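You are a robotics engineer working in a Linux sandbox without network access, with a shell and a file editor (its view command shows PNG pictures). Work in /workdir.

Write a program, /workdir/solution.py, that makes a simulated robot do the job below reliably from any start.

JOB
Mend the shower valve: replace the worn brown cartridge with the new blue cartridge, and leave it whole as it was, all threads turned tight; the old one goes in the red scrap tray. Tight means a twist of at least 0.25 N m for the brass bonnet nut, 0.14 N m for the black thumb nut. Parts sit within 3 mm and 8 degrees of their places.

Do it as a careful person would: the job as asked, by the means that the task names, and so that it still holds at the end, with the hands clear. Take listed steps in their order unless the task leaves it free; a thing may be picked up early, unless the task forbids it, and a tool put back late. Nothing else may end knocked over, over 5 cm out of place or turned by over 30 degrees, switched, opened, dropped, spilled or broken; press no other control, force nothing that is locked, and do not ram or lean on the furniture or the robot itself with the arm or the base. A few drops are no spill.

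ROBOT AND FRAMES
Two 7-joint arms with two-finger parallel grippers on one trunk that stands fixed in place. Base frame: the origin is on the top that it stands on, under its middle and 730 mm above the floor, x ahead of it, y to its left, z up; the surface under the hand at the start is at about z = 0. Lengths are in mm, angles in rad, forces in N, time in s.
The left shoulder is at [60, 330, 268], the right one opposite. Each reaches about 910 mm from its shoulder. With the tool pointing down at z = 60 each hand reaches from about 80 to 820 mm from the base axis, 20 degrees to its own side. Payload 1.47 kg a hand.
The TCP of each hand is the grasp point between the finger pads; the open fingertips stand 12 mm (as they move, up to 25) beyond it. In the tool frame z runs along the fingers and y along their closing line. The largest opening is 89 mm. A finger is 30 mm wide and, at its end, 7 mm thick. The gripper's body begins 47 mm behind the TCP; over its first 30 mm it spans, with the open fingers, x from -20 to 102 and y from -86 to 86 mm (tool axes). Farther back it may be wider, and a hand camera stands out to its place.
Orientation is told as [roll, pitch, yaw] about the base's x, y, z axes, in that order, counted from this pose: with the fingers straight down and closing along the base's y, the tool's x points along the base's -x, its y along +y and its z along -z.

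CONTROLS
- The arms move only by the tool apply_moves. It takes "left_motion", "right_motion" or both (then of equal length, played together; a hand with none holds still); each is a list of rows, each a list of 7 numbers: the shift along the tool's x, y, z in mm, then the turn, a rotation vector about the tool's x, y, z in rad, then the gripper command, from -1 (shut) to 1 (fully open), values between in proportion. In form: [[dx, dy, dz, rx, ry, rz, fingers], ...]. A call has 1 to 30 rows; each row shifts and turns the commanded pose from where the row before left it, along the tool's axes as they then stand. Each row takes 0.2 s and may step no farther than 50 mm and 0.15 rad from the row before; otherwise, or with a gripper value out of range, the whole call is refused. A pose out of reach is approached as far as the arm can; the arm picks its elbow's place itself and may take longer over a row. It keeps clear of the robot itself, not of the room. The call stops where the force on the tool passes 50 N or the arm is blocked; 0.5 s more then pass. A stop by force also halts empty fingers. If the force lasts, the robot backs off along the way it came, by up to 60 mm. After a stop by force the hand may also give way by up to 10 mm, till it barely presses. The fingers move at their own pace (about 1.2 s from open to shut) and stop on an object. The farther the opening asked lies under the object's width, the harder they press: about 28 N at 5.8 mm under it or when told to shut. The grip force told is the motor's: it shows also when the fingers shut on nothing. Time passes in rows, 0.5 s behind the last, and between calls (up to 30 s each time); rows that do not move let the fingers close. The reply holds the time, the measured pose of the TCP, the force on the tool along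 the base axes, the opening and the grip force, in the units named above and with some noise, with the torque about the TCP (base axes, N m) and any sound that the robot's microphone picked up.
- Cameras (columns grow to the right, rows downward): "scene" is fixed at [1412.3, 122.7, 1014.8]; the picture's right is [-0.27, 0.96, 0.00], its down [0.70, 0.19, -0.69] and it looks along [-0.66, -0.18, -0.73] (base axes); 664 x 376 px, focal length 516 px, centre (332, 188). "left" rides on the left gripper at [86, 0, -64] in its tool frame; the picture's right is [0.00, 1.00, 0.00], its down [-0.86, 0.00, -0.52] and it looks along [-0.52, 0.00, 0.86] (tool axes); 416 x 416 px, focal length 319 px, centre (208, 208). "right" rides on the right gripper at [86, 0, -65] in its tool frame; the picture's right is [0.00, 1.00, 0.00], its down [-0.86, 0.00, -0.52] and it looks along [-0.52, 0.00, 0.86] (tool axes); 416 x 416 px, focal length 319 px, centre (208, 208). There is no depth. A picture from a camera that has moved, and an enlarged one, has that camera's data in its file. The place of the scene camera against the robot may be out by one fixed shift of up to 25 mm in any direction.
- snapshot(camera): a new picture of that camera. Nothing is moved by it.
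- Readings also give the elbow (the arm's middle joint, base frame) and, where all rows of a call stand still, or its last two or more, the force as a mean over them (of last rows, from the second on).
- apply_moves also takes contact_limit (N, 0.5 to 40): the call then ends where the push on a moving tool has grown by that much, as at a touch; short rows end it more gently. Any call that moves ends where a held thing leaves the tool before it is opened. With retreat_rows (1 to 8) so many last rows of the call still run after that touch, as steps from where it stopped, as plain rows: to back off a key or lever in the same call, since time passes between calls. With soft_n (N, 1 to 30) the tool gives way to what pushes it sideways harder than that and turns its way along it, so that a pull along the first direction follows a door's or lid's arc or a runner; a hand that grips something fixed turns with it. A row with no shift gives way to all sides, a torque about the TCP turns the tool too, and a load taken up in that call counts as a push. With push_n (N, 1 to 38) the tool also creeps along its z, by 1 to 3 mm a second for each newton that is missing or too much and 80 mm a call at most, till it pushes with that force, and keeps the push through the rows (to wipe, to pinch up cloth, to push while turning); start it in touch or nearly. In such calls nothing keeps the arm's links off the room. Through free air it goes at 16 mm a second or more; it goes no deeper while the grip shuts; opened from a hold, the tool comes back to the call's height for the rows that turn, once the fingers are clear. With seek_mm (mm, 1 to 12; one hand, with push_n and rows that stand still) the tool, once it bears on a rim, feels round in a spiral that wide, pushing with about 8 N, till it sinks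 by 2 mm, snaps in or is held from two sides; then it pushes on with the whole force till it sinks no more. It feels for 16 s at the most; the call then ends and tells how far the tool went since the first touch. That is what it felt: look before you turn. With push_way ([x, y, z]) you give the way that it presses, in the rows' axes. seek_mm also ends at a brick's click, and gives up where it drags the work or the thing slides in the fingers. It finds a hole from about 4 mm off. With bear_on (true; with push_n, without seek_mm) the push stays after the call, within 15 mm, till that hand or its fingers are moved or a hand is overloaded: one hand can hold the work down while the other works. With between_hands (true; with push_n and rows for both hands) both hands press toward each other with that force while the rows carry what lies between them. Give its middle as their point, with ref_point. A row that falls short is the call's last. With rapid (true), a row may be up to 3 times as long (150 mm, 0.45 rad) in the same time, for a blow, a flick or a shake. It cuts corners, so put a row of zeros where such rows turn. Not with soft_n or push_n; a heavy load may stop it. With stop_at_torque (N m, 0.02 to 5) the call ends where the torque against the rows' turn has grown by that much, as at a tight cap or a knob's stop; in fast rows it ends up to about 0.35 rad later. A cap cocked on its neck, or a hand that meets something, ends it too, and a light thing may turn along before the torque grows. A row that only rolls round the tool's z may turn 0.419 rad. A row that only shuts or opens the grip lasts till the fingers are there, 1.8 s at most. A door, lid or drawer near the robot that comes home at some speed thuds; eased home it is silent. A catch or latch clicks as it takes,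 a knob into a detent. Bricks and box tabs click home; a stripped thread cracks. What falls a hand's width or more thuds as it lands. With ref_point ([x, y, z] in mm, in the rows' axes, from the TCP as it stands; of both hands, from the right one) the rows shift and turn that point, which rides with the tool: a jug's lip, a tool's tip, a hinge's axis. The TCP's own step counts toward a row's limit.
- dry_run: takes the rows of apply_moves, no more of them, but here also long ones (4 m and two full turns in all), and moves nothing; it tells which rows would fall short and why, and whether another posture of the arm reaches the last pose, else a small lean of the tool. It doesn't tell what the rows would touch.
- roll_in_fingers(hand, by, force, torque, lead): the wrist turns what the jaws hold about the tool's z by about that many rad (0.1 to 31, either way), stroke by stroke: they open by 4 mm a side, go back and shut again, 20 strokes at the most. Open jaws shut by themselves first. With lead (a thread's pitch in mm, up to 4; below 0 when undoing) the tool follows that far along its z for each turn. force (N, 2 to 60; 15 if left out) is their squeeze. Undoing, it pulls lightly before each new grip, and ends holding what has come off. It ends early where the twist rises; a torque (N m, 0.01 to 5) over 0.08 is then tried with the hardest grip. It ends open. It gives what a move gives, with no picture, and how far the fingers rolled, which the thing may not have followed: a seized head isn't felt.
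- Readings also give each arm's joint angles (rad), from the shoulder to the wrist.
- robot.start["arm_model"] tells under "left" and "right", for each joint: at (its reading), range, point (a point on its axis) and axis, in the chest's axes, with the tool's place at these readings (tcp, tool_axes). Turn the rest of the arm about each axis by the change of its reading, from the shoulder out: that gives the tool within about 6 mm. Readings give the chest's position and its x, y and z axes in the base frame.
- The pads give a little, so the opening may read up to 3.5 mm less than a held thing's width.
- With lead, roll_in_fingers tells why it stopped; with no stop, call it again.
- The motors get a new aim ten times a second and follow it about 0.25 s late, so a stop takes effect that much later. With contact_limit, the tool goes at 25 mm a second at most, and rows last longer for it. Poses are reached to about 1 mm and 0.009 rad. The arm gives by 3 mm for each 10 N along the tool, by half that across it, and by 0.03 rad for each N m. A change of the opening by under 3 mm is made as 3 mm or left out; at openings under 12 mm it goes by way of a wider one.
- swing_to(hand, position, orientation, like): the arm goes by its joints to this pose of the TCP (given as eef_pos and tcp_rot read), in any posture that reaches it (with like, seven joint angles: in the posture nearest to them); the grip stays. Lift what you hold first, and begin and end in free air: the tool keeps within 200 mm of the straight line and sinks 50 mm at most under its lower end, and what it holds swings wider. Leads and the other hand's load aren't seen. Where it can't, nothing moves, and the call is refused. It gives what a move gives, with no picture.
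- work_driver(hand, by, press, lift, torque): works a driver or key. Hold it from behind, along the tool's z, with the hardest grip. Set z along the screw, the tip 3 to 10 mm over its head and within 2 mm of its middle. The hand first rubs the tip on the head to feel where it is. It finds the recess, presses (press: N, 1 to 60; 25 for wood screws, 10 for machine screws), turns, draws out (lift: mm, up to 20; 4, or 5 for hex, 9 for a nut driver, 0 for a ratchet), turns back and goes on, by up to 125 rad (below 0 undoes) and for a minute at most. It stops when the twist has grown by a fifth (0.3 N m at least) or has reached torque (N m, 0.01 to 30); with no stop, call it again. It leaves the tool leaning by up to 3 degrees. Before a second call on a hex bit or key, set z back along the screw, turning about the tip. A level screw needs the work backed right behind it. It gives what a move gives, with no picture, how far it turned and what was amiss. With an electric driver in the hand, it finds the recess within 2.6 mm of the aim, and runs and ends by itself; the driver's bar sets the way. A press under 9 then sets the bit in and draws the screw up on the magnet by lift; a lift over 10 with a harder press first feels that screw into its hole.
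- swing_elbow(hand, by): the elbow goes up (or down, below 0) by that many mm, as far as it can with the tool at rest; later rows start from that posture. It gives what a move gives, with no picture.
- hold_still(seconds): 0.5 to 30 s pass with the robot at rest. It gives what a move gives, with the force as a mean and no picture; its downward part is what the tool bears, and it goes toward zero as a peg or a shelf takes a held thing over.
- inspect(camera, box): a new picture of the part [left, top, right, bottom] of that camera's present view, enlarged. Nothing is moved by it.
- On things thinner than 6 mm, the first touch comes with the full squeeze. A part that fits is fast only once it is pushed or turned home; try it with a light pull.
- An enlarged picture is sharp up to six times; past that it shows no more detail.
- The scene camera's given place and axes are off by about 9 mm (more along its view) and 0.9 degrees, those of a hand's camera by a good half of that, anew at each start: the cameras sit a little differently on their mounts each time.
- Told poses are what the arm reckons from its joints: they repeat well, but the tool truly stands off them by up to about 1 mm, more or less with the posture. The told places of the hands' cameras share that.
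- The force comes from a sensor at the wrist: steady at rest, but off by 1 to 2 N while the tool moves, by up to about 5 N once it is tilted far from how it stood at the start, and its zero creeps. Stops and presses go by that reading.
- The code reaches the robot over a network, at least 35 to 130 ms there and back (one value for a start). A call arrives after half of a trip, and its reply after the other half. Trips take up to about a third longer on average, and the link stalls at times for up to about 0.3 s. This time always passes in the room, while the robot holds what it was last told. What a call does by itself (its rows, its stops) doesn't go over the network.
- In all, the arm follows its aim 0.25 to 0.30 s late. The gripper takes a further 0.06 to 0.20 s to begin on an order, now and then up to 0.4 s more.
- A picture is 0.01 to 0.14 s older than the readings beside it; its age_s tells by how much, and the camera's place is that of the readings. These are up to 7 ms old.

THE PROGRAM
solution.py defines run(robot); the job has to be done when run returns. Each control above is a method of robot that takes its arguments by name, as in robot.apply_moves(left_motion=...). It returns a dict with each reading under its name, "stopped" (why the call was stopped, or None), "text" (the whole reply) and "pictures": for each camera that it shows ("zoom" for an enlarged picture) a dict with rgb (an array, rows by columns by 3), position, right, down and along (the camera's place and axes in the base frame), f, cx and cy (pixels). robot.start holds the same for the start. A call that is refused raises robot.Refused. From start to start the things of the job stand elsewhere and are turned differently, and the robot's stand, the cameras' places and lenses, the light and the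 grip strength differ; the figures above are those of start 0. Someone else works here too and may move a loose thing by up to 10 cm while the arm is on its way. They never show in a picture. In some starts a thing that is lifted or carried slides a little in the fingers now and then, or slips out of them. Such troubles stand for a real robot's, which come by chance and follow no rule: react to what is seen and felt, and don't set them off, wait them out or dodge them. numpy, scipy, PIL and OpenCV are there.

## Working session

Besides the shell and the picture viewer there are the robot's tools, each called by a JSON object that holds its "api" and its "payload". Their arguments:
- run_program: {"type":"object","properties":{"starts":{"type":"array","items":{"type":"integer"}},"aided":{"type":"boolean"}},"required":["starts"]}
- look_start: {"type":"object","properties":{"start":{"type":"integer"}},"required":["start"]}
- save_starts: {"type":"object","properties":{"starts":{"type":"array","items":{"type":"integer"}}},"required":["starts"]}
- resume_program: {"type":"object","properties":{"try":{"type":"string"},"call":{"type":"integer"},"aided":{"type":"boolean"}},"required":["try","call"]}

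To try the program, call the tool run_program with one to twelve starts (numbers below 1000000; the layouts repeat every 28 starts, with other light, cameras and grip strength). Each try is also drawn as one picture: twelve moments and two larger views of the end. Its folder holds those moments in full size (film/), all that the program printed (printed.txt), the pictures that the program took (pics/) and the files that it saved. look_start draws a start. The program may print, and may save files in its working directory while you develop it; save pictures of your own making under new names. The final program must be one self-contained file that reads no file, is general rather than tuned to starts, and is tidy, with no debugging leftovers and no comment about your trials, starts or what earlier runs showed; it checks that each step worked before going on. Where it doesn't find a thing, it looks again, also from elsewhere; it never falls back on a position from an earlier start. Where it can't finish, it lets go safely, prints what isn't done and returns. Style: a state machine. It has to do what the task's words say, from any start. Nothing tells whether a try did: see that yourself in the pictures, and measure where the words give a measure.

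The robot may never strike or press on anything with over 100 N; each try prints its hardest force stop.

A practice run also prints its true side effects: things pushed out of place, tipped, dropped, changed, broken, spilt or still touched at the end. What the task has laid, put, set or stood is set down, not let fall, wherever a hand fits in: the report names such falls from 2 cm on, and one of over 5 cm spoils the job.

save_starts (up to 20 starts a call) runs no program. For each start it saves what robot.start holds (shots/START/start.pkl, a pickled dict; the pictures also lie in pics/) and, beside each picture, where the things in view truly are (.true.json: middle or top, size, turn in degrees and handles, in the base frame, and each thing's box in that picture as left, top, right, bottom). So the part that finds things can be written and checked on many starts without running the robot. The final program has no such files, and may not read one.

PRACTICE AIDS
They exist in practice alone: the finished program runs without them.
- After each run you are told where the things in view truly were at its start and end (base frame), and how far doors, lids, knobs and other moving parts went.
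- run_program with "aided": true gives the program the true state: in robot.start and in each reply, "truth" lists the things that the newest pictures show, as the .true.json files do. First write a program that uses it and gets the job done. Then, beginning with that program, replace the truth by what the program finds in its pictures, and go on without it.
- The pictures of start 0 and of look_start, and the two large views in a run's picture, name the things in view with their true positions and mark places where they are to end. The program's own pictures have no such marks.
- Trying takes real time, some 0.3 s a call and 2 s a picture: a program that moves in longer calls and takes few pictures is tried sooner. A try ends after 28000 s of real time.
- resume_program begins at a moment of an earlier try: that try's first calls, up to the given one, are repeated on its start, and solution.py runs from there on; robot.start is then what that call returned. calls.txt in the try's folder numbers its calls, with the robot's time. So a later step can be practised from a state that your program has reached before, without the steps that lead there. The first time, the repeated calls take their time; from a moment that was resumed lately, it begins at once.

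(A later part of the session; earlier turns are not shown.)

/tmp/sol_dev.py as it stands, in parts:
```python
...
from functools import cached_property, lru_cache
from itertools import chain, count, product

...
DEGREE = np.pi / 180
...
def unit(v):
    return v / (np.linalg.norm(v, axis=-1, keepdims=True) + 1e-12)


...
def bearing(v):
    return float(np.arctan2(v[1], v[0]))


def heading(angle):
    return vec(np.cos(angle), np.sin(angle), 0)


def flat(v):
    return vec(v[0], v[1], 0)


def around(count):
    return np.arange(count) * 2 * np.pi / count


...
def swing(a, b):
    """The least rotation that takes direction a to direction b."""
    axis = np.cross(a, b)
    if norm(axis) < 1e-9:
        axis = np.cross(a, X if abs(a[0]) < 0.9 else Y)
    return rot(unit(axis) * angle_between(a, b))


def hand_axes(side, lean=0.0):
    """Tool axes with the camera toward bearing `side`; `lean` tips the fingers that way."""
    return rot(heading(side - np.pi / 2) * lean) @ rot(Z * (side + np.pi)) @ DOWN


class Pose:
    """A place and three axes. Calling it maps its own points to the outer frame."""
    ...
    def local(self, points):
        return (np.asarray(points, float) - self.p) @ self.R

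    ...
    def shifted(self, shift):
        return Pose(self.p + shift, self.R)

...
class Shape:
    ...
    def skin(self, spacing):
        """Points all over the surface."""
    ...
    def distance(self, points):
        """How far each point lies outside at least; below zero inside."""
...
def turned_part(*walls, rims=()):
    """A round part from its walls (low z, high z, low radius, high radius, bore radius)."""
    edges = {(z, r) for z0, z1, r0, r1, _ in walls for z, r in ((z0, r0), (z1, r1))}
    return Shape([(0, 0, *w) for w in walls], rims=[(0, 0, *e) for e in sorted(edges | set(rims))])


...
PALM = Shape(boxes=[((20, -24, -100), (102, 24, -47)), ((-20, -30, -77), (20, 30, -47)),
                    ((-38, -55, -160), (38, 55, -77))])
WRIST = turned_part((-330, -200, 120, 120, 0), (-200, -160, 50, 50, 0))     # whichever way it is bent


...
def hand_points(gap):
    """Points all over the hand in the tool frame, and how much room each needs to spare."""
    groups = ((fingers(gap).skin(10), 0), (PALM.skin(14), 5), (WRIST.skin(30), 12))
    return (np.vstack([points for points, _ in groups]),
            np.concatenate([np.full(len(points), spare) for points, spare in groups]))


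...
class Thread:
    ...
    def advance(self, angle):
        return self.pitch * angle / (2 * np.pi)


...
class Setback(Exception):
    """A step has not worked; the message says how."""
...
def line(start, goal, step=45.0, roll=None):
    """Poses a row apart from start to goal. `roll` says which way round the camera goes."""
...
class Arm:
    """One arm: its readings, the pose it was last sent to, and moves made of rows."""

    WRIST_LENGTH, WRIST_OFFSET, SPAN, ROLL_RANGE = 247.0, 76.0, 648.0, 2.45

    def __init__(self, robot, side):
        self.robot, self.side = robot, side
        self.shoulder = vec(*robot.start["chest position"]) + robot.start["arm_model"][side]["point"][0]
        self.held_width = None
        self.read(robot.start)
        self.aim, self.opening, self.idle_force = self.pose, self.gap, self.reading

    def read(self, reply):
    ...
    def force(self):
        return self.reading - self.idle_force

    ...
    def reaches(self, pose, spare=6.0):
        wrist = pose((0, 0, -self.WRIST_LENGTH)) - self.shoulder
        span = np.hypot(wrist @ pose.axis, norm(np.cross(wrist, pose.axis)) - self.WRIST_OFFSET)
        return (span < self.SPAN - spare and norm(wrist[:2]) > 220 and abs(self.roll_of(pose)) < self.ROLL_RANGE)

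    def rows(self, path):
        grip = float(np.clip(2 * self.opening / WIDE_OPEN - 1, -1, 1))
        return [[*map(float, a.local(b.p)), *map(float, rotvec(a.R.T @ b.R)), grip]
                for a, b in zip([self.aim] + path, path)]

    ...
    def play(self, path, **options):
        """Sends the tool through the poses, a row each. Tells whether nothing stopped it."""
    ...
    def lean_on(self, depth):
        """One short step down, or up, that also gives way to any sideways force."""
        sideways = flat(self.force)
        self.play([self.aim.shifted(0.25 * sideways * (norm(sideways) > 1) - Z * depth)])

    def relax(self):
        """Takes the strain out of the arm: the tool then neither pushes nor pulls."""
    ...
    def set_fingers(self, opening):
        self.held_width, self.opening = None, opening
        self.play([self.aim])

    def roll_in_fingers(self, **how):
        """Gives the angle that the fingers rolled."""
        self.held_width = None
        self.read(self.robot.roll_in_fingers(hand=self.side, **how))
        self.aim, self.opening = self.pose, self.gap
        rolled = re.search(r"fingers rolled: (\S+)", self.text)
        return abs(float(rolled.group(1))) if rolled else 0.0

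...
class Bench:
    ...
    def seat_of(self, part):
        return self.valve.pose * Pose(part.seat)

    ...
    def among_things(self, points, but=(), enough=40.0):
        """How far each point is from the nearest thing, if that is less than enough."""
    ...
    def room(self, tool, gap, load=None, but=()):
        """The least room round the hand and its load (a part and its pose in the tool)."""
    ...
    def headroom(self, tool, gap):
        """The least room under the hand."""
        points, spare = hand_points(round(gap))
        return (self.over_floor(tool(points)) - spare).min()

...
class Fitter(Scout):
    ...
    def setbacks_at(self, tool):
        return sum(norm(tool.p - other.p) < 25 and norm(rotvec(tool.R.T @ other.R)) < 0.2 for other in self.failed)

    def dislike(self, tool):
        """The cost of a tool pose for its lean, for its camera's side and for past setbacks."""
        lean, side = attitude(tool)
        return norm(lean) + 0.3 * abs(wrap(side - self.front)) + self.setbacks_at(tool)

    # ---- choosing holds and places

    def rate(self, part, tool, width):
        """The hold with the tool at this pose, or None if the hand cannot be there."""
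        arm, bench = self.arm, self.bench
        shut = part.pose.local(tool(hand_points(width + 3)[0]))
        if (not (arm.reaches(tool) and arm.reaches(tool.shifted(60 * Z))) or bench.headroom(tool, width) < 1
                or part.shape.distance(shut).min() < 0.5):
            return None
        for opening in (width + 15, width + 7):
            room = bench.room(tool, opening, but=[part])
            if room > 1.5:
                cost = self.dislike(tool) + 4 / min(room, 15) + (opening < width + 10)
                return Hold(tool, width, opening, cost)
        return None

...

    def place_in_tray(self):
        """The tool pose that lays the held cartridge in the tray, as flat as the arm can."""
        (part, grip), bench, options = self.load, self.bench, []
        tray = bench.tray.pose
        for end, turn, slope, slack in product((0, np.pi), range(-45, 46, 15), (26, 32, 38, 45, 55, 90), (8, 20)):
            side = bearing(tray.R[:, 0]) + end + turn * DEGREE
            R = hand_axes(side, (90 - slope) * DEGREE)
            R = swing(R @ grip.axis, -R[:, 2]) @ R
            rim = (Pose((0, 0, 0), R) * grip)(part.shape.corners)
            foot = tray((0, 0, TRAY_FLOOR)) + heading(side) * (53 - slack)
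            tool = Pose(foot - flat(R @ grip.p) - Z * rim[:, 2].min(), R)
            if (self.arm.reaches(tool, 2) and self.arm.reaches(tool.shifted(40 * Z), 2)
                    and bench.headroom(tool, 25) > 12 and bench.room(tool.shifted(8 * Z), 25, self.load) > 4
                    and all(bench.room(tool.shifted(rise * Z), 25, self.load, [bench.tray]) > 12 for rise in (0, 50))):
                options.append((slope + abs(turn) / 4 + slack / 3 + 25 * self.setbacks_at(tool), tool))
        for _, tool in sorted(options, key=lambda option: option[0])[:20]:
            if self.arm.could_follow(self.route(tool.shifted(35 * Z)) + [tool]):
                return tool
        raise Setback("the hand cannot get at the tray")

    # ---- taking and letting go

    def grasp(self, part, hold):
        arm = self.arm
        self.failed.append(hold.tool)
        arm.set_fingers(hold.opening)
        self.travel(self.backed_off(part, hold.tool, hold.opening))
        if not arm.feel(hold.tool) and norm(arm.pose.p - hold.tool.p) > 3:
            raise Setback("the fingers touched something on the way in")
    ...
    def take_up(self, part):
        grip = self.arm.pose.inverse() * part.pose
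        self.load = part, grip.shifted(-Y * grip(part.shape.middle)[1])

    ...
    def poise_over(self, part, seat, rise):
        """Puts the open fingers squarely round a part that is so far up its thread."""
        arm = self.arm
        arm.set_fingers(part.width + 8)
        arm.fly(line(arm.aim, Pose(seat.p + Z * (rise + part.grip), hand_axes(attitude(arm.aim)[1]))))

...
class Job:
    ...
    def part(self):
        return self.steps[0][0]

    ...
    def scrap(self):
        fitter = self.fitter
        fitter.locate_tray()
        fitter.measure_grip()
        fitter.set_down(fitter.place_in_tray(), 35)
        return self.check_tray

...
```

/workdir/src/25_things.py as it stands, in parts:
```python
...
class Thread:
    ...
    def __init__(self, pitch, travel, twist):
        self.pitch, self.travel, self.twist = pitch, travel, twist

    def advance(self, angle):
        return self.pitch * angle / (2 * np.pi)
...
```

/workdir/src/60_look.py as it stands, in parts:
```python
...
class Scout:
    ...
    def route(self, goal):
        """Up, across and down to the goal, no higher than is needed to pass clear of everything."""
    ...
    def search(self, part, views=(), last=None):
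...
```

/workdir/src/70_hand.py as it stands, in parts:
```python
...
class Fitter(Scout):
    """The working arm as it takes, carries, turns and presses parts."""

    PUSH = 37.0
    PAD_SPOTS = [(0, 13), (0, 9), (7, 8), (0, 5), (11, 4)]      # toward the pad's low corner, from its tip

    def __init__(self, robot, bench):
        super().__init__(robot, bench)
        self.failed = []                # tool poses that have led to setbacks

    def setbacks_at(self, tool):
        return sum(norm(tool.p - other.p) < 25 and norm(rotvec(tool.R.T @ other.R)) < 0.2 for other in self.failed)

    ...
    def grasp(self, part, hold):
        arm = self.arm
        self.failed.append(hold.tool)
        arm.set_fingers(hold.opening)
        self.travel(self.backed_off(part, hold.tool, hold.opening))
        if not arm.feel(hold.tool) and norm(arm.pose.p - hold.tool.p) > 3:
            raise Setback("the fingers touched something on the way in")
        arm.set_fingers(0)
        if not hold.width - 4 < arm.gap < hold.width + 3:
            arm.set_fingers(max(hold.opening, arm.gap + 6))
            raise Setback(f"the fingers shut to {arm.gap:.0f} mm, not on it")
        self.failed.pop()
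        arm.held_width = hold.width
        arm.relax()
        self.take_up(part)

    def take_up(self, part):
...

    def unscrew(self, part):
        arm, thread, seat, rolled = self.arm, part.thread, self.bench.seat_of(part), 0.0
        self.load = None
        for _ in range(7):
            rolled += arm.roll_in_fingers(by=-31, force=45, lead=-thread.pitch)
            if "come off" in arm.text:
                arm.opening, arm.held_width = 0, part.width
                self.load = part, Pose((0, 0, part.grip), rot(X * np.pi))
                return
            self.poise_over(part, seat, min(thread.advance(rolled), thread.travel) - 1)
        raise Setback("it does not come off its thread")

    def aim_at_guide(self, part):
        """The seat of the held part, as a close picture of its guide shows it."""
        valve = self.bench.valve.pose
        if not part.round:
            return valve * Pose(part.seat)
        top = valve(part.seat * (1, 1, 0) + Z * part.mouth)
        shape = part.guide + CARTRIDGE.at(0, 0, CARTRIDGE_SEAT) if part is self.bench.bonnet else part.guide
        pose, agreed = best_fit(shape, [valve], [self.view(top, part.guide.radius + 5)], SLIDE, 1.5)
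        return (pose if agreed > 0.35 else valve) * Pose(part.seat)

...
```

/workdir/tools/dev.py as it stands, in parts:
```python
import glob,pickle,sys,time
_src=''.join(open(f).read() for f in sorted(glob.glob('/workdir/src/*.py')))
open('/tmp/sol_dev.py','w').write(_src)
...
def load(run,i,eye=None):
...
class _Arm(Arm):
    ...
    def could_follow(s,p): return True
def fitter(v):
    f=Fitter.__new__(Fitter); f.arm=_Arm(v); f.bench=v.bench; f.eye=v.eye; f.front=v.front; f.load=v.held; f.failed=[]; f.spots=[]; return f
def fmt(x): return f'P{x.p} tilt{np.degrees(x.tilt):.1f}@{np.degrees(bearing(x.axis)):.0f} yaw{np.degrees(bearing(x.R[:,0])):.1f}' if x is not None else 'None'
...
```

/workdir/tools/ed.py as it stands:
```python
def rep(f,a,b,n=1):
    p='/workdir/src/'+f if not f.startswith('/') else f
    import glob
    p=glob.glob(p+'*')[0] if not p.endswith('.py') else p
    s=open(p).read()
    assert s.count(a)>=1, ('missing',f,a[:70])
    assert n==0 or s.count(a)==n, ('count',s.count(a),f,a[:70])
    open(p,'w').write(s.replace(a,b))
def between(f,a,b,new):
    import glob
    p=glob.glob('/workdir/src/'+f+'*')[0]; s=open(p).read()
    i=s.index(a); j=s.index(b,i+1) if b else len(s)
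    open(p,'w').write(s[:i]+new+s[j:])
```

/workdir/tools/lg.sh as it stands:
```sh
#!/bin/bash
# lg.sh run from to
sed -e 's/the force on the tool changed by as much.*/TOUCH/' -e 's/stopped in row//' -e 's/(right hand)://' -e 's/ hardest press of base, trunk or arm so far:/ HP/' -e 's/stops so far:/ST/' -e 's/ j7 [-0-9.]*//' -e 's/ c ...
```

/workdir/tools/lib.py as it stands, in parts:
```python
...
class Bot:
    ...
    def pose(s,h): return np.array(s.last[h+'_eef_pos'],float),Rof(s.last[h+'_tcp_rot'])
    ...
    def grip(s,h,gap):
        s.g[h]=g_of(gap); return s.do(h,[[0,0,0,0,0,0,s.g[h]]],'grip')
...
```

```bash
cd /workdir; python - <<'E'
exec(open('/workdir/tools/ed.py').read())
rep('25','''WRIST = turned_part((-330, -200, 120, 120, 0), (-200, -160, 50, 50, 0))     # whichever way it is bent
''','''WRIST = turned_part((-297, -268, 97, 126, 0), (-268, -226, 126, 126, 0), (-226, -197, 126, 97, 0),
                    (-197, -160, 50, 50, 0))        # whichever way it is bent
''')
rep('25','(WRIST.skin(30), 12))','(WRIST.skin(20), 8))')
rep('40','''    def rows(self, path):''','''    def forearm(self, pose):
        """Points along the lowest line that the forearm may take with the tool at this pose."""
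        wrist = pose((0, 0, -self.WRIST_LENGTH))
        inward = self.shoulder - wrist
        joint = wrist + self.WRIST_OFFSET * unit(inward - pose.axis * (inward @ pose.axis))
        return joint + np.outer(np.arange(0, 250, 10), unit(self.shoulder - joint))

    def rows(self, path):''')
rep('70','''        if (not (arm.reaches(tool) and arm.reaches(tool.shifted(60 * Z))) or bench.headroom(tool, width) < 1
                or part.shape.distance(shut).min() < 0.5):
''','''        if (not (arm.reaches(tool) and arm.reaches(tool.shifted(60 * Z))) or bench.headroom(tool, width) < 1
                or part.shape.distance(shut).min() < 0.5 or PALM.distance(tool.local(part.pose(part.skin))).min() < 5
                or self.forearm_room(tool) < 5):
''')
rep('70','''    # ---- choosing holds and places
''','''    def forearm_room(self, tool):
        return self.bench.among_things(self.arm.forearm(tool), enough=90.0).min() - self.arm.FOREARM_RADIUS

    # ---- choosing holds and places
''')
rep('40','''    WRIST_LENGTH, WRIST_OFFSET, SPAN, ROLL_RANGE = 247.0, 76.0, 648.0, 2.45
''','''    WRIST_LENGTH, WRIST_OFFSET, FOREARM_RADIUS, SPAN, ROLL_RANGE = 247.0, 76.0, 52.0, 648.0, 2.45
''')
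between('70','    def place_in_tray','    # ---- taking and letting go','''    def ways_into_tray(self):
        """Tool poses that stand the held cartridge aslant in the tray, each with its cost."""
        (part, grip), tray = self.load, self.bench.tray.pose
        for yaw, slope in product(around(36), (26, 32, 38, 42, 45, 48, 52, 60, 75)):
            R = hand_axes(bearing(tray.R[:, 0]) + yaw, (90 - slope) * DEGREE)
            turned = Pose((0, 0, 0), swing(R @ grip.axis, -R[:, 2]) @ R)
            offset = -flat(turned(grip.p)) - Z * (turned * grip)(part.shape.corners)[:, 2].min()
            for foot in (vec(x, y, TRAY_FLOOR) for x in range(-42, 43, 7) for y in range(-24, 25, 8)):
                over_rim = (np.abs(foot - part.height * heading(yaw))[:2] - (55, 40)).max()
                tool = turned.shifted(tray(foot) + offset)
                if over_rim < 10 and self.arm.reaches(tool, 3):
                    yield slope + 1.5 * max(over_rim + 8, 0) + abs(foot[1]) / 4 + 25 * self.setbacks_at(tool), tool

    def place_in_tray(self):
        """The tool pose that lays the held cartridge in the tray, as flat as the arm can."""
        bench = self.bench
        tools = [tool for _, tool in sorted(self.ways_into_tray(), key=lambda way: way[0])]
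        for margin in (20, 10, 3):
            clear = (tool for tool in tools
                     if self.forearm_room(tool) > margin and self.arm.reaches(tool.shifted(40 * Z), 3)
                     and bench.headroom(tool, 25) > 12 and bench.room(tool.shifted(8 * Z), 25, self.load) > 4
                     and all(bench.room(tool.shifted(rise * Z), 25, self.load, [bench.tray]) > margin
                             for rise in (0, 50)))
            for tool in islice(clear, 6):
                if self.arm.could_follow(self.route(tool.shifted(35 * Z)) + [tool]):
                    return tool
        raise Setback("the hand cannot get at the tray")

''')
rep('00','from itertools import chain, count, product','from itertools import chain, count, islice, product')
E
cd tools; cat > t3.py <<'E'
exec(open('dev.py').read())
import os,re
for d in sorted(glob.glob('/workdir/runs/023_*')):
    run=os.path.basename(d)
    txt=open(d+'/printed.txt').read(); i=int(re.search(r'== scrap.*?fit \(v(\d+)\)',txt,re.S).group(1))
    v=load(run,i); f=fitter(v); t=time.time()
    try: p=f.place_in_tray()
    except Setback: print(run,'none'); continue
    foot=v.bench.tray.pose.local((p*v.held[1]).p)
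    print(run,fmt(p),'foot',foot,'trayyaw',round(np.degrees(bearing(v.bench.tray.pose.R[:,0]))),'fore',round(f.forearm_room(p)),'room',round(v.bench.room(p,25,v.held,[v.bench.tray])),f'{time.time()-t:.1f}s')
v=load('021_start8',18); f=fitter(v)
p=Pose((861.3,6,80),hand_axes(45*DEGREE,66*DEGREE)); print('contact', f.forearm_room(p), v.bench.room(p,25,None,[v.bench.tray]))
E
python t3.py
```

```text
Traceback (most recent call last):
  File "<stdin>", line 2, in <module>
  File "<string>", line 6, in rep
AssertionError: ('missing', '25', 'WRIST = turned_part((-330, -200, 120, 120, 0), (-200, -160, 50, 50, 0)')
Traceback (most recent call last):
  File "/workdir/tools/t3.py", line 10, in <module>
    print(run,fmt(p),'foot',foot,'trayyaw',round(np.degrees(bearing(v.bench.tray.pose.R[:,0]))),'fore',round(f.forearm_room(p)),'room',round(v.bench.room(p,25,v.held,[v.bench.tray])),f'{time.time()-t:.1f}s')
                                                                                                             ^^^^^^^^^^^^^^
AttributeError: 'Fitter' object has no attribute 'forearm_room'
```

```bash
cd /workdir; cat > tools/ed.py <<'E'
import glob
def _find(a):
    hits=[p for p in sorted(glob.glob('/workdir/src/*.py')) if a in open(p).read()]
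    assert len(hits)==1, ('files',hits,a[:70])
    return hits[0]
def rep(a,b,n=1):
    p=_find(a); s=open(p).read()
    assert n==0 or s.count(a)==n, ('count',s.count(a),a[:70])
    open(p,'w').write(s.replace(a,b))
def between(a,b,new):
    p=_find(a); s=open(p).read()
    assert s.count(a)==1, ('count',a)
    i=s.index(a); j=s.index(b,i+1) if b else len(s)
    open(p,'w').write(s[:i]+new+s[j:])
E
python - <<'E'
exec(open('/workdir/tools/ed.py').read())
rep('''WRIST = turned_part((-330, -200, 120, 120, 0), (-200, -160, 50, 50, 0))     # whichever way it is bent
''','''WRIST = turned_part((-297, -268, 97, 126, 0), (-268, -226, 126, 126, 0), (-226, -197, 126, 97, 0),
                    (-197, -160, 50, 50, 0))        # whichever way it is bent
''')
rep('(WRIST.skin(30), 12))','(WRIST.skin(20), 8))')
rep('''    def rows(self, path):''','''    def forearm(self, pose):
        """Points along the lowest line that the forearm may take with the tool at this pose."""
        wrist = pose((0, 0, -self.WRIST_LENGTH))
        inward = self.shoulder - wrist
        joint = wrist + self.WRIST_OFFSET * unit(inward - pose.axis * (inward @ pose.axis))
        return joint + np.outer(np.arange(0, 250, 10), unit(self.shoulder - joint))

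    def rows(self, path):''')
rep('''        if (not (arm.reaches(tool) and arm.reaches(tool.shifted(60 * Z))) or bench.headroom(tool, width) < 1
                or part.shape.distance(shut).min() < 0.5):
''','''        if (not (arm.reaches(tool) and arm.reaches(tool.shifted(60 * Z))) or bench.headroom(tool, width) < 1
                or part.shape.distance(shut).min() < 0.5 or PALM.distance(tool.local(part.pose(part.skin))).min() < 5
                or self.forearm_room(tool) < 5):
''')
rep('''    # ---- choosing holds and places
''','''    def forearm_room(self, tool):
        return self.bench.among_things(self.arm.forearm(tool), enough=90.0).min() - self.arm.FOREARM_RADIUS

    # ---- choosing holds and places
''')
rep('''    WRIST_LENGTH, WRIST_OFFSET, SPAN, ROLL_RANGE = 247.0, 76.0, 648.0, 2.45
''','''    WRIST_LENGTH, WRIST_OFFSET, FOREARM_RADIUS, SPAN, ROLL_RANGE = 247.0, 76.0, 52.0, 648.0, 2.45
''')
between('    def place_in_tray','    # ---- taking and letting go','''    def ways_into_tray(self):
        """Tool poses that stand the held cartridge aslant in the tray, each with its cost."""
        (part, grip), tray = self.load, self.bench.tray.pose
        for yaw, slope in product(around(36), (26, 32, 38, 42, 45, 48, 52, 60, 75)):
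            R = hand_axes(bearing(tray.R[:, 0]) + yaw, (90 - slope) * DEGREE)
            turned = Pose((0, 0, 0), swing(R @ grip.axis, -R[:, 2]) @ R)
            offset = -flat(turned(grip.p)) - Z * (turned * grip)(part.shape.corners)[:, 2].min()
            for foot in (vec(x, y, TRAY_FLOOR) for x in range(-42, 43, 7) for y in range(-24, 25, 8)):
                over_rim = (np.abs(foot - part.height * heading(yaw))[:2] - (55, 40)).max()
                tool = turned.shifted(tray(foot) + offset)
                if over_rim < 10 and self.arm.reaches(tool, 3):
                    yield slope + 1.5 * max(over_rim + 8, 0) + abs(foot[1]) / 4 + 25 * self.setbacks_at(tool), tool

    def place_in_tray(self):
        """The tool pose that lays the held cartridge in the tray, as flat as the arm can."""
        bench = self.bench
        tools = [tool for _, tool in sorted(self.ways_into_tray(), key=lambda way: way[0])]
        for margin in (20, 10, 3):
            clear = (tool for tool in tools
                     if self.forearm_room(tool) > margin and self.arm.reaches(tool.shifted(40 * Z), 3)
                     and bench.headroom(tool, 25) > 12 and bench.room(tool.shifted(8 * Z), 25, self.load) > 4
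                     and all(bench.room(tool.shifted(rise * Z), 25, self.load, [bench.tray]) > margin
                             for rise in (0, 50)))
            for tool in islice(clear, 6):
                if self.arm.could_follow(self.route(tool.shifted(35 * Z)) + [tool]):
                    return tool
        raise Setback("the hand cannot get at the tray")

''')
rep('from itertools import chain, count, product','from itertools import chain, count, islice, product')
E
cd tools; python t3.py
```

```text
023_start16 P[779.72  39.37  61.92] tilt116.0@75 yaw75.1 foot [42.   16.   15.89] trayyaw 45 fore 38 room 26 0.5s
023_start17 P[848.6   23.78  77.65] tilt132.1@5 yaw5.1 foot [ 14.  -16.   13.4] trayyaw 45 fore 9 room 6 0.5s
023_start18 P[810.68  -2.01  61.23] tilt116.0@75 yaw75.1 foot [35.   16.   15.93] trayyaw 45 fore 31 room 22 0.5s
023_start19 P[568.27 121.31  61.59] tilt116.1@129 yaw128.9 foot [42.   -0.   15.93] trayyaw 149 fore 38 room 36 0.6s
023_start20 P[849.59  23.45  76.88] tilt131.8@5 yaw5.2 foot [ 14.  -16.   13.4] trayyaw 45 fore 7 room 4 0.6s
023_start23 P[688.59 142.28  73.48] tilt128.0@99 yaw99.2 foot [42.   24.   14.11] trayyaw 79 fore 31 room 33 0.5s
023_start24 P[849.82  23.16  77.99] tilt131.6@5 yaw4.9 foot [ 14.  -16.   13.4] trayyaw 45 fore 8 room 4 0.6s
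023_start26 P[810.52  -1.68  61.88] tilt116.1@75 yaw75.0 foot [35.   16.   15.93] trayyaw 45 fore 32 room 23 0.5s
023_start3 P[619.9  241.31  67.65] tilt122.3@101 yaw101.3 foot [42.    0.   14.86] trayyaw 121 fore 21 room 40 0.4s
023_start4 P[671.83 142.51  62.82] tilt115.7@75 yaw75.1 foot [42.   16.   15.93] trayyaw 45 fore 38 room 26 0.6s
023_start5 P[712.88  45.59  84.5 ] tilt142.2@-41 yaw-41.3 foot [42.   -0.   11.69] trayyaw -21 fore 38 room 22 0.8s
023_start6 P[849.27  24.38  77.68] tilt132.1@5 yaw5.0 foot [ 14.  -16.   13.4] trayyaw 45 fore 9 room 6 0.5s
contact -24.228014223183436 -4.212820654198424
```

```bash
cd /workdir; python - <<'E'
exec(open('/workdir/tools/ed.py').read())
between('    def unscrew(self, part):','    def aim_at_guide','''    def stroke_and_pull(self, part):
        """One undoing stroke and a light pull in the same grip. Tells whether the part has come off."""
        arm = self.arm
        arm.fly(line(arm.aim, arm.aim, roll=arm.last_joint - self.STROKE / 2))
        self.shut_on(part.width)
        arm.play(line(arm.aim, arm.aim.shifted(Z * part.thread.advance(self.STROKE)), roll=self.STROKE),
                 stop_at_torque=0.4)
        arm.relax()
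        for _ in range(3):
            arm.lean_on(-1.5)
            if arm.force[2] < -5:
                arm.relax()
                return False
        return True

    def unscrew(self, part):
        """Rolls the part nearly to the end of its thread, and takes it off by single strokes."""
        arm, thread, seat, rolled = self.arm, part.thread, self.bench.seat_of(part), 0.0
        self.load = None
        for _ in range(8):
            left = thread.angle - rolled
            if left > self.STROKE:
                rolled += arm.roll_in_fingers(by=-min(left - 2, 31), force=45, lead=-thread.pitch)
                off = "come off" in arm.text
            else:
                off = self.stroke_and_pull(part)
            if off:
                arm.opening, arm.held_width = 0, part.width
                self.load = part, Pose((0, 0, part.grip), rot(X * np.pi))
                return
            self.poise_over(part, seat, min(thread.advance(rolled), thread.travel) - 1)
        raise Setback("it does not come off its thread")

''')
rep('''        arm.set_fingers(0)
        if not hold.width - 4 < arm.gap < hold.width + 3:
            arm.set_fingers(max(hold.opening, arm.gap + 6))
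            raise Setback(f"the fingers shut to {arm.gap:.0f} mm, not on it")
        self.failed.pop()
        arm.held_width = hold.width
        arm.relax()
        self.take_up(part)
''','''        self.shut_on(hold.width)
        self.failed.pop()
        arm.held_width = hold.width
        self.take_up(part)

    def shut_on(self, width):
        arm = self.arm
        arm.set_fingers(0)
        gap = arm.gap
        if not width - 4 < gap < width + 3:
            arm.set_fingers(max(width, gap) + 8)
            raise Setback(f"the fingers shut to {gap:.0f} mm, not on it")
        arm.relax()
''')
rep('''    PUSH = 37.0
''','''    PUSH, STROKE = 37.0, 4.0
''')
rep('''        self.pitch, self.travel, self.twist = pitch, travel, twist
''','''        self.pitch, self.travel, self.twist = pitch, travel, twist
        self.angle = 2 * np.pi * travel / pitch
''')
E
W=300 tools/lg.sh 023_start3 "== pick_up .knob" "== fit_on" | head -40;  W=300 tools/lg.sh 023_start19 "== pick_up .brass" "== fit_on" | head -40
```

```text
== pick_up [knob] call 372 t1715 wall3678
 #373 t1718 apply4 [571.0, -65.0, 145.5] [0.0, 0.0, 2.356] F [-0.1, 1.1, -0.6] gap 35.6
 v48 T bluecar [447, 33, 107] 0; showekno [552, -56, 29] 0; bonnenut [447, 32, 101] 0; coverpla [447, 32, 127] 0; thumbnut [413, -17, 128] 0; thumbnut [481, 82, 128] 0; scraptra [623, 272, 16] ; showeval [447, 32, 74] 0; scraptra [623, 272, 27] 0
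 fit (v48) (P[551.54 -55.87 12. ] tilt0.0@109 yaw45.0 0.80)
 confirm knob -> True
 first_hold knob -> Hold([551.54 -55.87 41. ] lean[ 0. -0. 0.] side-45 w44 o59 c0.27)
 #376 t1719 apply1 [571.1, -64.7, 145.7] [0.0, 0.0, 2.356] F [0.4, 1.1, -0.4] gap 59.2
 #377 t1721 apply4 [551.6, -56.4, 75.9] [0.0, 0.0, 2.356] F [0.0, 0.8, -0.1] gap 59.6
 #378 t1723 apply9c [551.3, -56.2, 41.0] [0.0, 0.0, 2.356] F [0.0, 0.9, -0.3] gap 59.6
 #379 t1725 apply1 [551.3, -56.2, 40.9] [0.0, 0.0, 2.356] F [-0.1, 0.8, -0.1] gap 0.0
 #380 t1726 apply1 [551.3, -56.2, 40.8] [0.0, 0.0, 2.356] F [0.0, 0.9, -0.1] gap 59.2
pick_up, knob: the fingers shut to 59 mm, not on it
== back_off [knob] call 380 t1726 wall3694
 #381 t1728 apply1 [551.2, -56.2, 40.8] [0.0, 0.0, 2.356] F [0.0, 0.9, -0.2] gap 67.2
 #382 t1730 apply10c [551.1, -56.3, 80.9] [0.0, 0.0, 2.356] F [-0.3, 1.2, -0.1] gap 67.2
== pick_up [knob] call 382 t1730 wall3700
 #383 t1732 apply4 [570.3, -64.4, 146.8] [0.0, 0.0, 2.356] F [-0.1, 1.2, -0.5] gap 67.2
 v49 T bluecar [447, 33, 107] 0; showekno [482, -114, 29] 0; bonnenut [447, 32, 101] 0; coverpla [447, 32, 127] 0; thumbnut [413, -17, 128] 0; thumbnut [481, 82, 128] 0; scraptra [623, 272, 16] ; showeval [447, 32, 74] 0; scraptra [623, 272, 27] 0
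 fit (v49) (P[552.2 -55.64 12. ] tilt0.0@109 yaw45.0 0.01)
 confirm knob -> False
 #385 t1734 apply5 [645.5, -137.2, 300.5] [0.0, 0.0, 2.356] F [-0.2, 1.5, 0.0] gap 67.2
 v50 T bluecar [447, 33, 107] 0; showekno [482, -114, 29] 0; bonnenut [447, 32, 101] 0; coverpla [447, 32, 127] 0; thumbnut [413, -17, 128] 0; thumbnut [481, 82, 128] 0; browncar [627, 278, 30] 90; scraptra [623, 272, 16] ; showeval [447, 32, 74] 0
 #387 t1737 apply12 [533.0, -69.6, 234.6] [-0.003, 0.0, -2.358] F [0.0, 1.2, -0.2] gap 67.2
 v51 T bluecar [447, 33, 107] 0; showekno [482, -114, 29] 0; bonnenut [447, 32, 101] 0; coverpla [447, 32, 127] 0; thumbnut [413, -17, 128] 0; thumbnut [481, 82, 128] 0; browncar [627, 278, 30] 90; scraptra [623, 272, 16] ; showeval [447, 32, 74] 0; scraptra [623, 272, 27] 0
 #389 t1738 apply4 [499.0, -104.5, 144.7] [-0.004, 0.0, -2.885] F [-0.3, 1.4, 0.2] gap 67.2
 v52 T bluecar [447, 33, 107] 0; showekno [482, -114, 29] 0; bonnenut [447, 32, 101] 0; coverpla [447, 32, 127] 0; thumbnut [413, -17, 128] 0; thumbnut [481, 82, 128] 0; browncar [627, 278, 30] 90; scraptra [623, 272, 16] ; showeval [447, 32, 74] 0; scraptra [623, 272, 27] 0
 #391 t1741 apply9 [500.4, -125.5, 145.0] [0.002, -0.005, 2.182] F [-0.1, 1.2, -0.4] gap 67.2
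 v53 T bluecar [447, 33, 107] 0; showekno [482, -114, 29] 0; bonnenut [447, 32, 101] 0; coverpla [447, 32, 127] 0; thumbnut [413, -17, 128] 0; thumbnut [481, 82, 128] 0; browncar [627, 278, 30] 90; scraptra [623, 272, 16] ; showeval [447, 32, 74] 0; scraptra [623, 272, 27] 0
 recognise knob [ 484.35 -116.44 31.72] -> P[ 482.34 -114.05 12.21] tilt0.0@139 yaw-17.9 cpu1.7
 examine knob v50 [282.11 219.97] -> P[ 482.34 -114.05 12.21] tilt0.0@139 yaw-17.9 cpu1.8
 first_hold knob -> Hold([ 482.34 -114.05 41.21] lean[ 0. -0. 0.] side-45 w44 o59 c0.28)
 #394 t1744 apply1 [500.5, -125.5, 145.0] [0.002, -0.005, 2.177] F [0.0, 1.4, -0.2] gap 59.2
 #395 t1746 apply4 [482.5, -113.8, 76.0] [-0.002, -0.003, 2.356] F [0.8, 1.7, 0.5] gap 59.2
 #396 t1748 apply9c [482.5, -114.1, 40.7] [-0.002, -0.003, 2.356] F [-0.1, 1.5, -0.3] gap 59.2
 #397 t1750 apply1 [482.4, -114.2, 40.8] [-0.002, -0.003, 2.356] F [-0.2, 1.5, 0.0] gap 44.0
 #398 t1752 apply3c [482.8, -114.3, 52.8] [-0.002, -0.003, 2.356] F [0.0, 1.4, -0.5] gap 44.0
== fit_on [knob] call 398 t1752 wall3739
== pick_up [brass bonnet nut] call 208 t777 wall1774
 #209 t779 apply6 [366.2, -192.7, 134.7] [0.0, -0.004, 2.356] F [0.1, 0.5, 0.4] gap 25.0
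 v25 T bluecar [381, 35, 108] 0; showekno [480, -57, 29] 0; bonnenut [353, -183, 25] 0; coverpla [198, -84, 21] 0; thumbnut [409, -127, 19] 0; thumbnut [296, -127, 19] 0; scraptra [561, 151, 16] ; showeval [382, 35, 74] 0; scraptra [561, 151, 27] 0
 fit (v25) (P[ 353.22 -182.97 12. ] tilt0.0@45 yaw-44.9 0.83)
 confirm brass bonnet nut -> True
 first_hold brass bonnet nut -> Hold([ 353.22 -182.97 46. ] lean[0. 0. 0.] side-45 w50 o65 c0.27)
 #212 t781 apply1 [366.2, -192.8, 134.6] [0.002, -0.002, 2.356] F [0.1, 0.5, 0.2] gap 64.6
 #213 t782 apply4 [352.9, -183.2, 65.3] [0.004, -0.001, 2.356] F [0.3, 0.6, 0.2] gap 64.6
 #214 t784 apply5c [352.6, -182.8, 57.6] [0.004, -0.001, 2.356] F [-0.2, 0.4, 1.0] gap 64.6 r4: TOUCH
pick_up, brass bonnet nut: the fingers touched something on the way in
== back_off [brass bonnet nut] call 214 t784 wall1787
 #215 t785 apply1 [352.6, -182.8, 57.6] [0.004, -0.001, 2.356] F [0.3, 0.3, 0.0] gap 73.0
 #216 t787 apply10c [353.3, -183.0, 97.2] [0.004, -0.001, 2.356] F [0.1, 0.3, -0.2] gap 73.0
== pick_up [brass bonnet nut] call 216 t787 wall1794
 #217 t788 apply1 [367.4, -193.2, 135.3] [-0.002, 0.003, 2.356] F [0.2, 0.5, 0.1] gap 73.0
 v26 T bluecar [381, 35, 108] 0; showekno [480, -57, 29] 0; bonnenut [314, -223, 25] 0; coverpla [198, -84, 21] 0; thumbnut [409, -127, 19] 0; thumbnut [296, -127, 19] 0; scraptra [561, 151, 16] ; showeval [382, 35, 74] 0; scraptra [561, 151, 27] 0
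 fit (v26) (P[ 352.58 -183.58 12. ] tilt0.0@45 yaw-44.9 0.02)
 confirm brass bonnet nut -> False
 #219 t790 apply5 [438.8, -265.7, 290.8] [-0.005, -0.004, 2.358] F [0.2, 0.4, -0.1] gap 73.0
 v27 T bluecar [381, 35, 108] 0; showekno [480, -57, 29] 0; bonnenut [314, -223, 25] 0; coverpla [198, -84, 21] 0; thumbnut [409, -127, 19] 0; thumbnut [296, -127, 19] 0; scraptra [561, 151, 16] ; showeval [382, 35, 74] 0
 #221 t793 apply12 [364.7, -184.4, 228.6] [0.0, 0.002, -2.35] F [0.3, 0.2, 0.0] gap 73.0
 #222 t794 apply1 [365.1, -182.9, 227.4] [0.0, 0.002, -2.351] F [0.1, 0.2, 0.3] gap 73.0
 v28 T bluecar [381, 35, 108] 0; showekno [480, -57, 29] 0; bonnenut [314, -223, 25] 0; coverpla [198, -84, 21] 0; thumbnut [409, -127, 19] 0; thumbnut [296, -127, 19] 0; scraptra [561, 151, 16] ; showeval [382, 35, 74] 0; scraptra [561, 151, 27] 0
 #224 t795 apply3 [321.6, -209.2, 131.0] [-0.002, 0.002, -2.351] F [0.1, 0.6, 0.2] gap 73.0
 v29 T bluecar [381, 35, 108] 0; showekno [480, -57, 29] 0; bonnenut [314, -223, 25] 0; coverpla [198, -84, 21] 0; thumbnut [409, -127, 19] 0; thumbnut [296, -127, 19] 0; scraptra [561, 151, 16] ; showeval [382, 35, 74] 0; scraptra [561, 151, 27] 0
 #226 t798 apply13 [325.5, -230.5, 130.7] [0.0, 0.002, 2.185] F [0.3, 0.4, 0.0] gap 73.0
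 v30 T bluecar [381, 35, 108] 0; showekno [480, -57, 29] 0; bonnenut [314, -223, 25] 0; coverpla [198, -84, 21] 0; thumbnut [409, -127, 19] 0; thumbnut [296, -127, 19] 0; scraptra [561, 151, 16] ; showeval [382, 35, 74] 0
 recognise brass bonnet nut [ 314.01 -221.92 25.34] -> P[ 314.11 -221.93 11.52] tilt0.0@18 yaw-27.2 cpu1.3
 examine brass bonnet nut v27 [253.49 212.67] -> P[ 314.11 -221.93 11.52] tilt0.0@18 yaw-27.2 cpu1.4
 first_hold brass bonnet nut -> Hold([ 314.11 -221.93 45.52] lean[ 0. -0. 0.] side-45 w50 o65 c0.27)
 #229 t801 apply1 [325.4, -230.4, 130.7] [0.0, 0.002, 2.189] F [0.2, 0.4, 0.1] gap 64.6
 #230 t802 apply4 [314.1, -221.4, 65.5] [-0.005, -0.002, 2.358] F [0.1, 0.4, 0.1] gap 64.6
 #231 t804 apply5c [314.7, -221.2, 45.7] [-0.005, -0.002, 2.358] F [0.2, 0.4, 0.2] gap 64.6
 #232 t806 apply1 [314.5, -221.2, 45.6] [-0.005, -0.002, 2.356] F [0.7, 0.6, 0.3] gap 49.6
 #233 t807 apply3c [314.9, -221.5, 57.4] [-0.005, -0.002, 2.356] F [0.0, 0.5, -1.2] gap 49.6
== fit_on [brass bonnet nut] call 233 t807 wall1827
```

```bash
cd /workdir; W=300 tools/lg.sh 023_start18 "== take_off .black" "== take_off .cover" | grep -v "lean" | head -70
```

```text
== take_off [black thumb nut] call 45 t76 wall121
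 #46 t79 apply7 [554.1, -134.2, 245.9] [0.004, -0.002, 2.353] F [0.0, 0.1, -0.3] gap 59.2
 v12 T bluecar [615, 116, 60] 0; showekno [622, -198, 29] 0; bonnenut [523, -106, 101] 0; coverpla [523, -106, 127] 0; thumbnut [481, -149, 128] 0; thumbnut [565, -64, 128] 0; browncar [523, -106, 107] 0; scraptra [813, 28, 16] ; showeval [523, -106, 74] 0; scraptra [813, 28, 27] 0
 fit (v12) (P[ 523.18 -106.82 0. ] yaw45.0 0.68)
 #49 t80 apply1 [554.3, -134.2, 245.8] [0.0, -0.002, 2.353] F [0.0, 0.1, -0.1] gap 40.0
 #50 t82 apply5 [480.8, -149.1, 171.4] [0.0, -0.002, 2.353] F [0.0, 0.1, -0.2] gap 40.0
 #51 t84 apply5c [481.5, -148.4, 151.4] [-0.002, -0.002, 2.353] F [0.1, 0.3, 0.1] gap 40.0
 #52 t85 apply1 [481.5, -149.1, 151.2] [0.002, -0.002, 2.353] F [-1.8, -1.4, 0.4] gap 24.8
 #53 t147 roll_0 [481.2, -148.7, 153.3] [-0.007, 0.007, -0.082] F [-0.2, 0.3, 0.0] gap 37.2 fingers rolled: -13.282 strokes: 6
 #54 t148 apply1 [481.2, -148.7, 153.3] [-0.007, 0.007, -0.082] F [-0.2, 0.3, -0.1] gap 33.1
 #55 t149 apply1 [480.7, -149.1, 153.4] [0.001, 0.002, -0.082] F [-0.2, 0.4, -0.1] gap 33.1
 #56 t211 roll_0 [481.2, -148.6, 155.5] [-0.004, 0.005, -0.087] F [-0.3, 0.3, 0.0] gap 35.2 fingers rolled: -12.566 strokes: 5
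 #57 t212 apply1 [481.2, -148.6, 155.5] [-0.004, 0.005, -0.087] F [-0.3, 0.3, 0.1] gap 32.4
 #58 t213 apply1 [480.8, -148.9, 155.5] [0.002, 0.002, -0.085] F [-0.6, 0.7, -0.2] gap 32.4
 #59 t272 roll_0 [480.9, -149.1, 163.7] [0.002, -0.001, -0.084] F [-0.1, 0.2, 0.0] gap 23.2 fingers rolled: -12.566 strokes: 5 stopped: it has come off its thread and is still held
 #60 t273 apply3c [480.9, -148.8, 176.5] [0.002, -0.003, -0.084] F [-0.1, 0.3, 0.1] gap 19.2
== park [black thumb nut] call 60 t273 wall554
== put_aside [black thumb nut] call 60 t273 wall554
 #61 t274 apply30 [481.0, -148.7, 178.7] [0.002, -0.003, -0.084] F [-0.2, 0.2, 0.1] gap 0.0 r1: the held thing left the tool
park, black thumb nut: it slipped out of the fingers
== back_off [black thumb nut] call 61 t274 wall555
 #62 t275 apply1 [481.0, -148.8, 178.7] [0.002, -0.003, -0.084] F [-0.2, 0.2, 0.1] gap 7.9
 #63 t277 apply10c [480.7, -148.8, 219.2] [0.002, -0.004, -0.085] F [-0.2, 0.3, 0.1] gap 7.9
== pick_up [black thumb nut] call 63 t277 wall559
 #64 t284 apply28 [576.2, -241.5, 294.3] [0.0, 0.002, 2.351] F [-0.2, 0.4, 0.2] gap 7.9
 #65 t284 apply1 [575.9, -239.8, 293.2] [0.0, 0.002, 2.353] F [-0.1, 0.3, 0.2] gap 7.9
 v13 T bluecar [615, 116, 60] 0; showekno [622, -198, 29] 0; bonnenut [523, -106, 101] 0; coverpla [523, -106, 127] 0; thumbnut [481, -149, 134] 0; thumbnut [565, -64, 128] 0; browncar [523, -106, 107] 0; scraptra [813, 28, 16] ; showeval [523, -106, 74] 0
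 #67 t288 apply12 [473.6, -42.7, 219.6] [0.0, -0.002, -2.356] F [-0.1, 0.2, 0.1] gap 7.9
 v14 T bluecar [615, 116, 60] 0; showekno [622, -198, 29] 0; coverpla [523, -106, 127] 0; thumbnut [481, -149, 134] 0; thumbnut [565, -64, 128] 0; browncar [523, -106, 107] 0; scraptra [813, 28, 16] ; showeval [523, -106, 74] 0; scraptra [813, 28, 27] 0
 #69 t290 apply2 [492.0, -128.7, 222.3] [0.0, -0.002, -2.356] F [-0.1, 0.2, 0.2] gap 7.9
 #70 t290 apply1 [492.1, -127.6, 220.7] [-0.002, -0.002, -2.355] F [-0.2, 0.3, 0.2] gap 7.9
 v15 T bluecar [615, 116, 60] 0; showekno [622, -198, 29] 0; coverpla [523, -106, 127] 0; thumbnut [481, -149, 134] 0; thumbnut [565, -64, 128] 0; browncar [523, -106, 107] 0; scraptra [813, 28, 16] ; showeval [523, -106, 74] 0; scraptra [813, 28, 27] 0
 #72 t293 apply9 [498.2, -150.4, 220.5] [-0.002, -0.002, 2.703] F [-0.1, 0.4, 0.1] gap 7.9
 v16 T bluecar [615, 116, 60] 0; showekno [622, -198, 29] 0; coverpla [523, -106, 127] 0; thumbnut [481, -149, 134] 0; thumbnut [565, -64, 128] 0; browncar [523, -106, 107] 0; scraptra [813, 28, 16] ; showeval [523, -106, 74] 0; scraptra [813, 28, 27] 0
 recognise black thumb nut [ 479.2 -143.28 124.11] -> P[ 481.22 -148.78 128.04] tilt0.0@-28 yaw18.6 cpu1.3
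 examine black thumb nut v13 [205.04 272.14] -> P[ 481.22 -148.78 128.04] tilt0.0@-28 yaw18.6 cpu1.4
 #75 t296 apply1 [498.1, -150.1, 220.4] [-0.002, -0.002, 2.707] F [-0.1, 0.4, 0.1] gap 40.0
 #76 t297 apply5 [481.2, -148.6, 179.2] [0.0, -0.002, 2.356] F [-0.1, 0.4, 0.1] gap 40.0
 #77 t299 apply5c [481.3, -148.4, 158.6] [0.001, -0.002, 2.356] F [-0.1, 0.2, 0.2] gap 40.0
 #78 t300 apply1 [481.0, -148.8, 158.6] [0.002, -0.002, 2.353] F [-1.7, -1.2, 0.6] gap 23.2
 #79 t301 apply3c [481.2, -148.5, 158.9] [0.0, -0.002, 2.358] F [0.0, 0.4, 0.1] gap 23.2 r2: TOUCH
 #83 t305 apply2c [481.2, -148.8, 170.5] [0.0, -0.002, 2.356] F [-0.1, 0.5, 0.0] gap 23.2
== park [black thumb nut] call 83 t305 wall606
== put_aside [black thumb nut] call 83 t305 wall606
 #84 t309 apply16 [396.8, -225.0, 66.7] [0.004, 0.002, 1.313] F [-0.1, 0.4, 0.0] gap 23.2
 #85 t310 apply1 [398.3, -226.5, 68.7] [0.0, -0.007, 1.304] F [0.0, 0.4, 0.3] gap 23.2
 #86 t312 apply11c [398.2, -225.7, 43.4] [0.0, -0.007, 1.306] F [-0.2, 0.1, 0.7] gap 23.2 r9: TOUCH
 #87 t313 apply1 [398.1, -225.7, 43.4] [0.0, -0.007, 1.304] F [-0.1, 0.3, 0.2] gap 38.4
 #88 t314 apply2 [397.7, -225.9, 63.3] [0.0, -0.007, 1.306] F [-0.2, 0.3, -0.1] gap 38.4
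== take_off [black thumb nut] call 88 t314 wall626
 #89 t317 apply12 [553.1, -135.7, 246.8] [0.002, -0.004, 2.356] F [-0.2, 0.5, -0.1] gap 38.4
 v17 T bluecar [615, 116, 60] 0; showekno [622, -198, 29] 0; bonnenut [523, -106, 101] 0; coverpla [523, -106, 127] 0; thumbnut [398, -225, 19] 0; thumbnut [565, -64, 128] 0; browncar [523, -106, 107] 0; scraptra [813, 28, 16] ; showeval [523, -106, 74] 0; scraptra [813, 28, 27] 0
 fit (v17) (P[ 523.39 -106.59 0. ] yaw45.1 0.69)
 #92 t318 apply1 [553.0, -135.8, 247.0] [0.0, -0.004, 2.353] F [-0.2, 0.3, 0.1] gap 38.4
 #93 t320 apply5 [565.6, -64.4, 171.7] [0.0, -0.004, 2.354] F [-0.1, 0.3, 0.0] gap 38.4
 #94 t322 apply5c [565.5, -64.8, 151.8] [0.0, -0.004, 2.353] F [-0.2, 0.4, 0.1] gap 38.4
 #95 t323 apply1 [566.0, -64.3, 152.1] [-0.002, -0.004, 2.353] F [1.8, 1.9, 0.1] gap 24.8
 #96 t398 roll_0 [565.8, -64.2, 156.5] [0.007, -0.007, 0.613] F [-0.4, 0.3, 0.1] gap 37.2 fingers rolled: -17.122 strokes: 7
 #97 t399 apply1 [565.8, -64.2, 156.5] [0.007, -0.007, 0.613] F [-0.3, 0.3, 0.0] gap 33.1
 #99 t462 roll_0 [566.2, -63.9, 157.4] [-0.003, 0.002, 0.609] F [-0.2, 0.3, 0.1] gap 35.2 fingers rolled: -12.566 strokes: 5
 #100 t464 apply1 [566.2, -63.9, 157.4] [-0.003, 0.002, 0.607] F [-0.2, 0.4, 0.1] gap 32.4
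 #101 t464 apply1 [566.3, -63.9, 156.2] [-0.003, 0.002, 0.607] F [-0.3, 0.3, 0.0] gap 32.4
 #102 t510 roll_0 [565.8, -64.1, 164.3] [-0.002, 0.003, 0.606] F [-0.2, 0.4, -0.3] gap 23.2 fingers rolled: -9.425 strokes: 4 stopped: it has come off its thread and is still held
 #103 t511 apply3c [565.8, -63.3, 176.0] [-0.002, 0.002, 0.606] F [-0.3, 0.4, -0.5] gap 23.2
== park [black thumb nut] call 103 t511 wall1108
== put_aside [black thumb nut] call 103 t511 wall1108
 #104 t518 apply30 [555.3, -231.3, 203.4] [-0.002, 0.002, -3.098] F [-0.4, 0.5, -0.4] gap 23.2
 #105 t521 apply13 [553.2, -268.5, 67.7] [-0.002, 0.002, 2.36] F [-0.3, 0.5, -0.2] gap 23.2
 #106 t524 apply11c [553.1, -268.5, 43.3] [0.0, 0.002, 2.36] F [-0.7, 0.5, 0.7] gap 23.2 r9: TOUCH
 #107 t525 apply1 [553.1, -268.5, 43.2] [0.0, 0.0, 2.36] F [-0.3, 0.5, 0.1] gap 38.4
```

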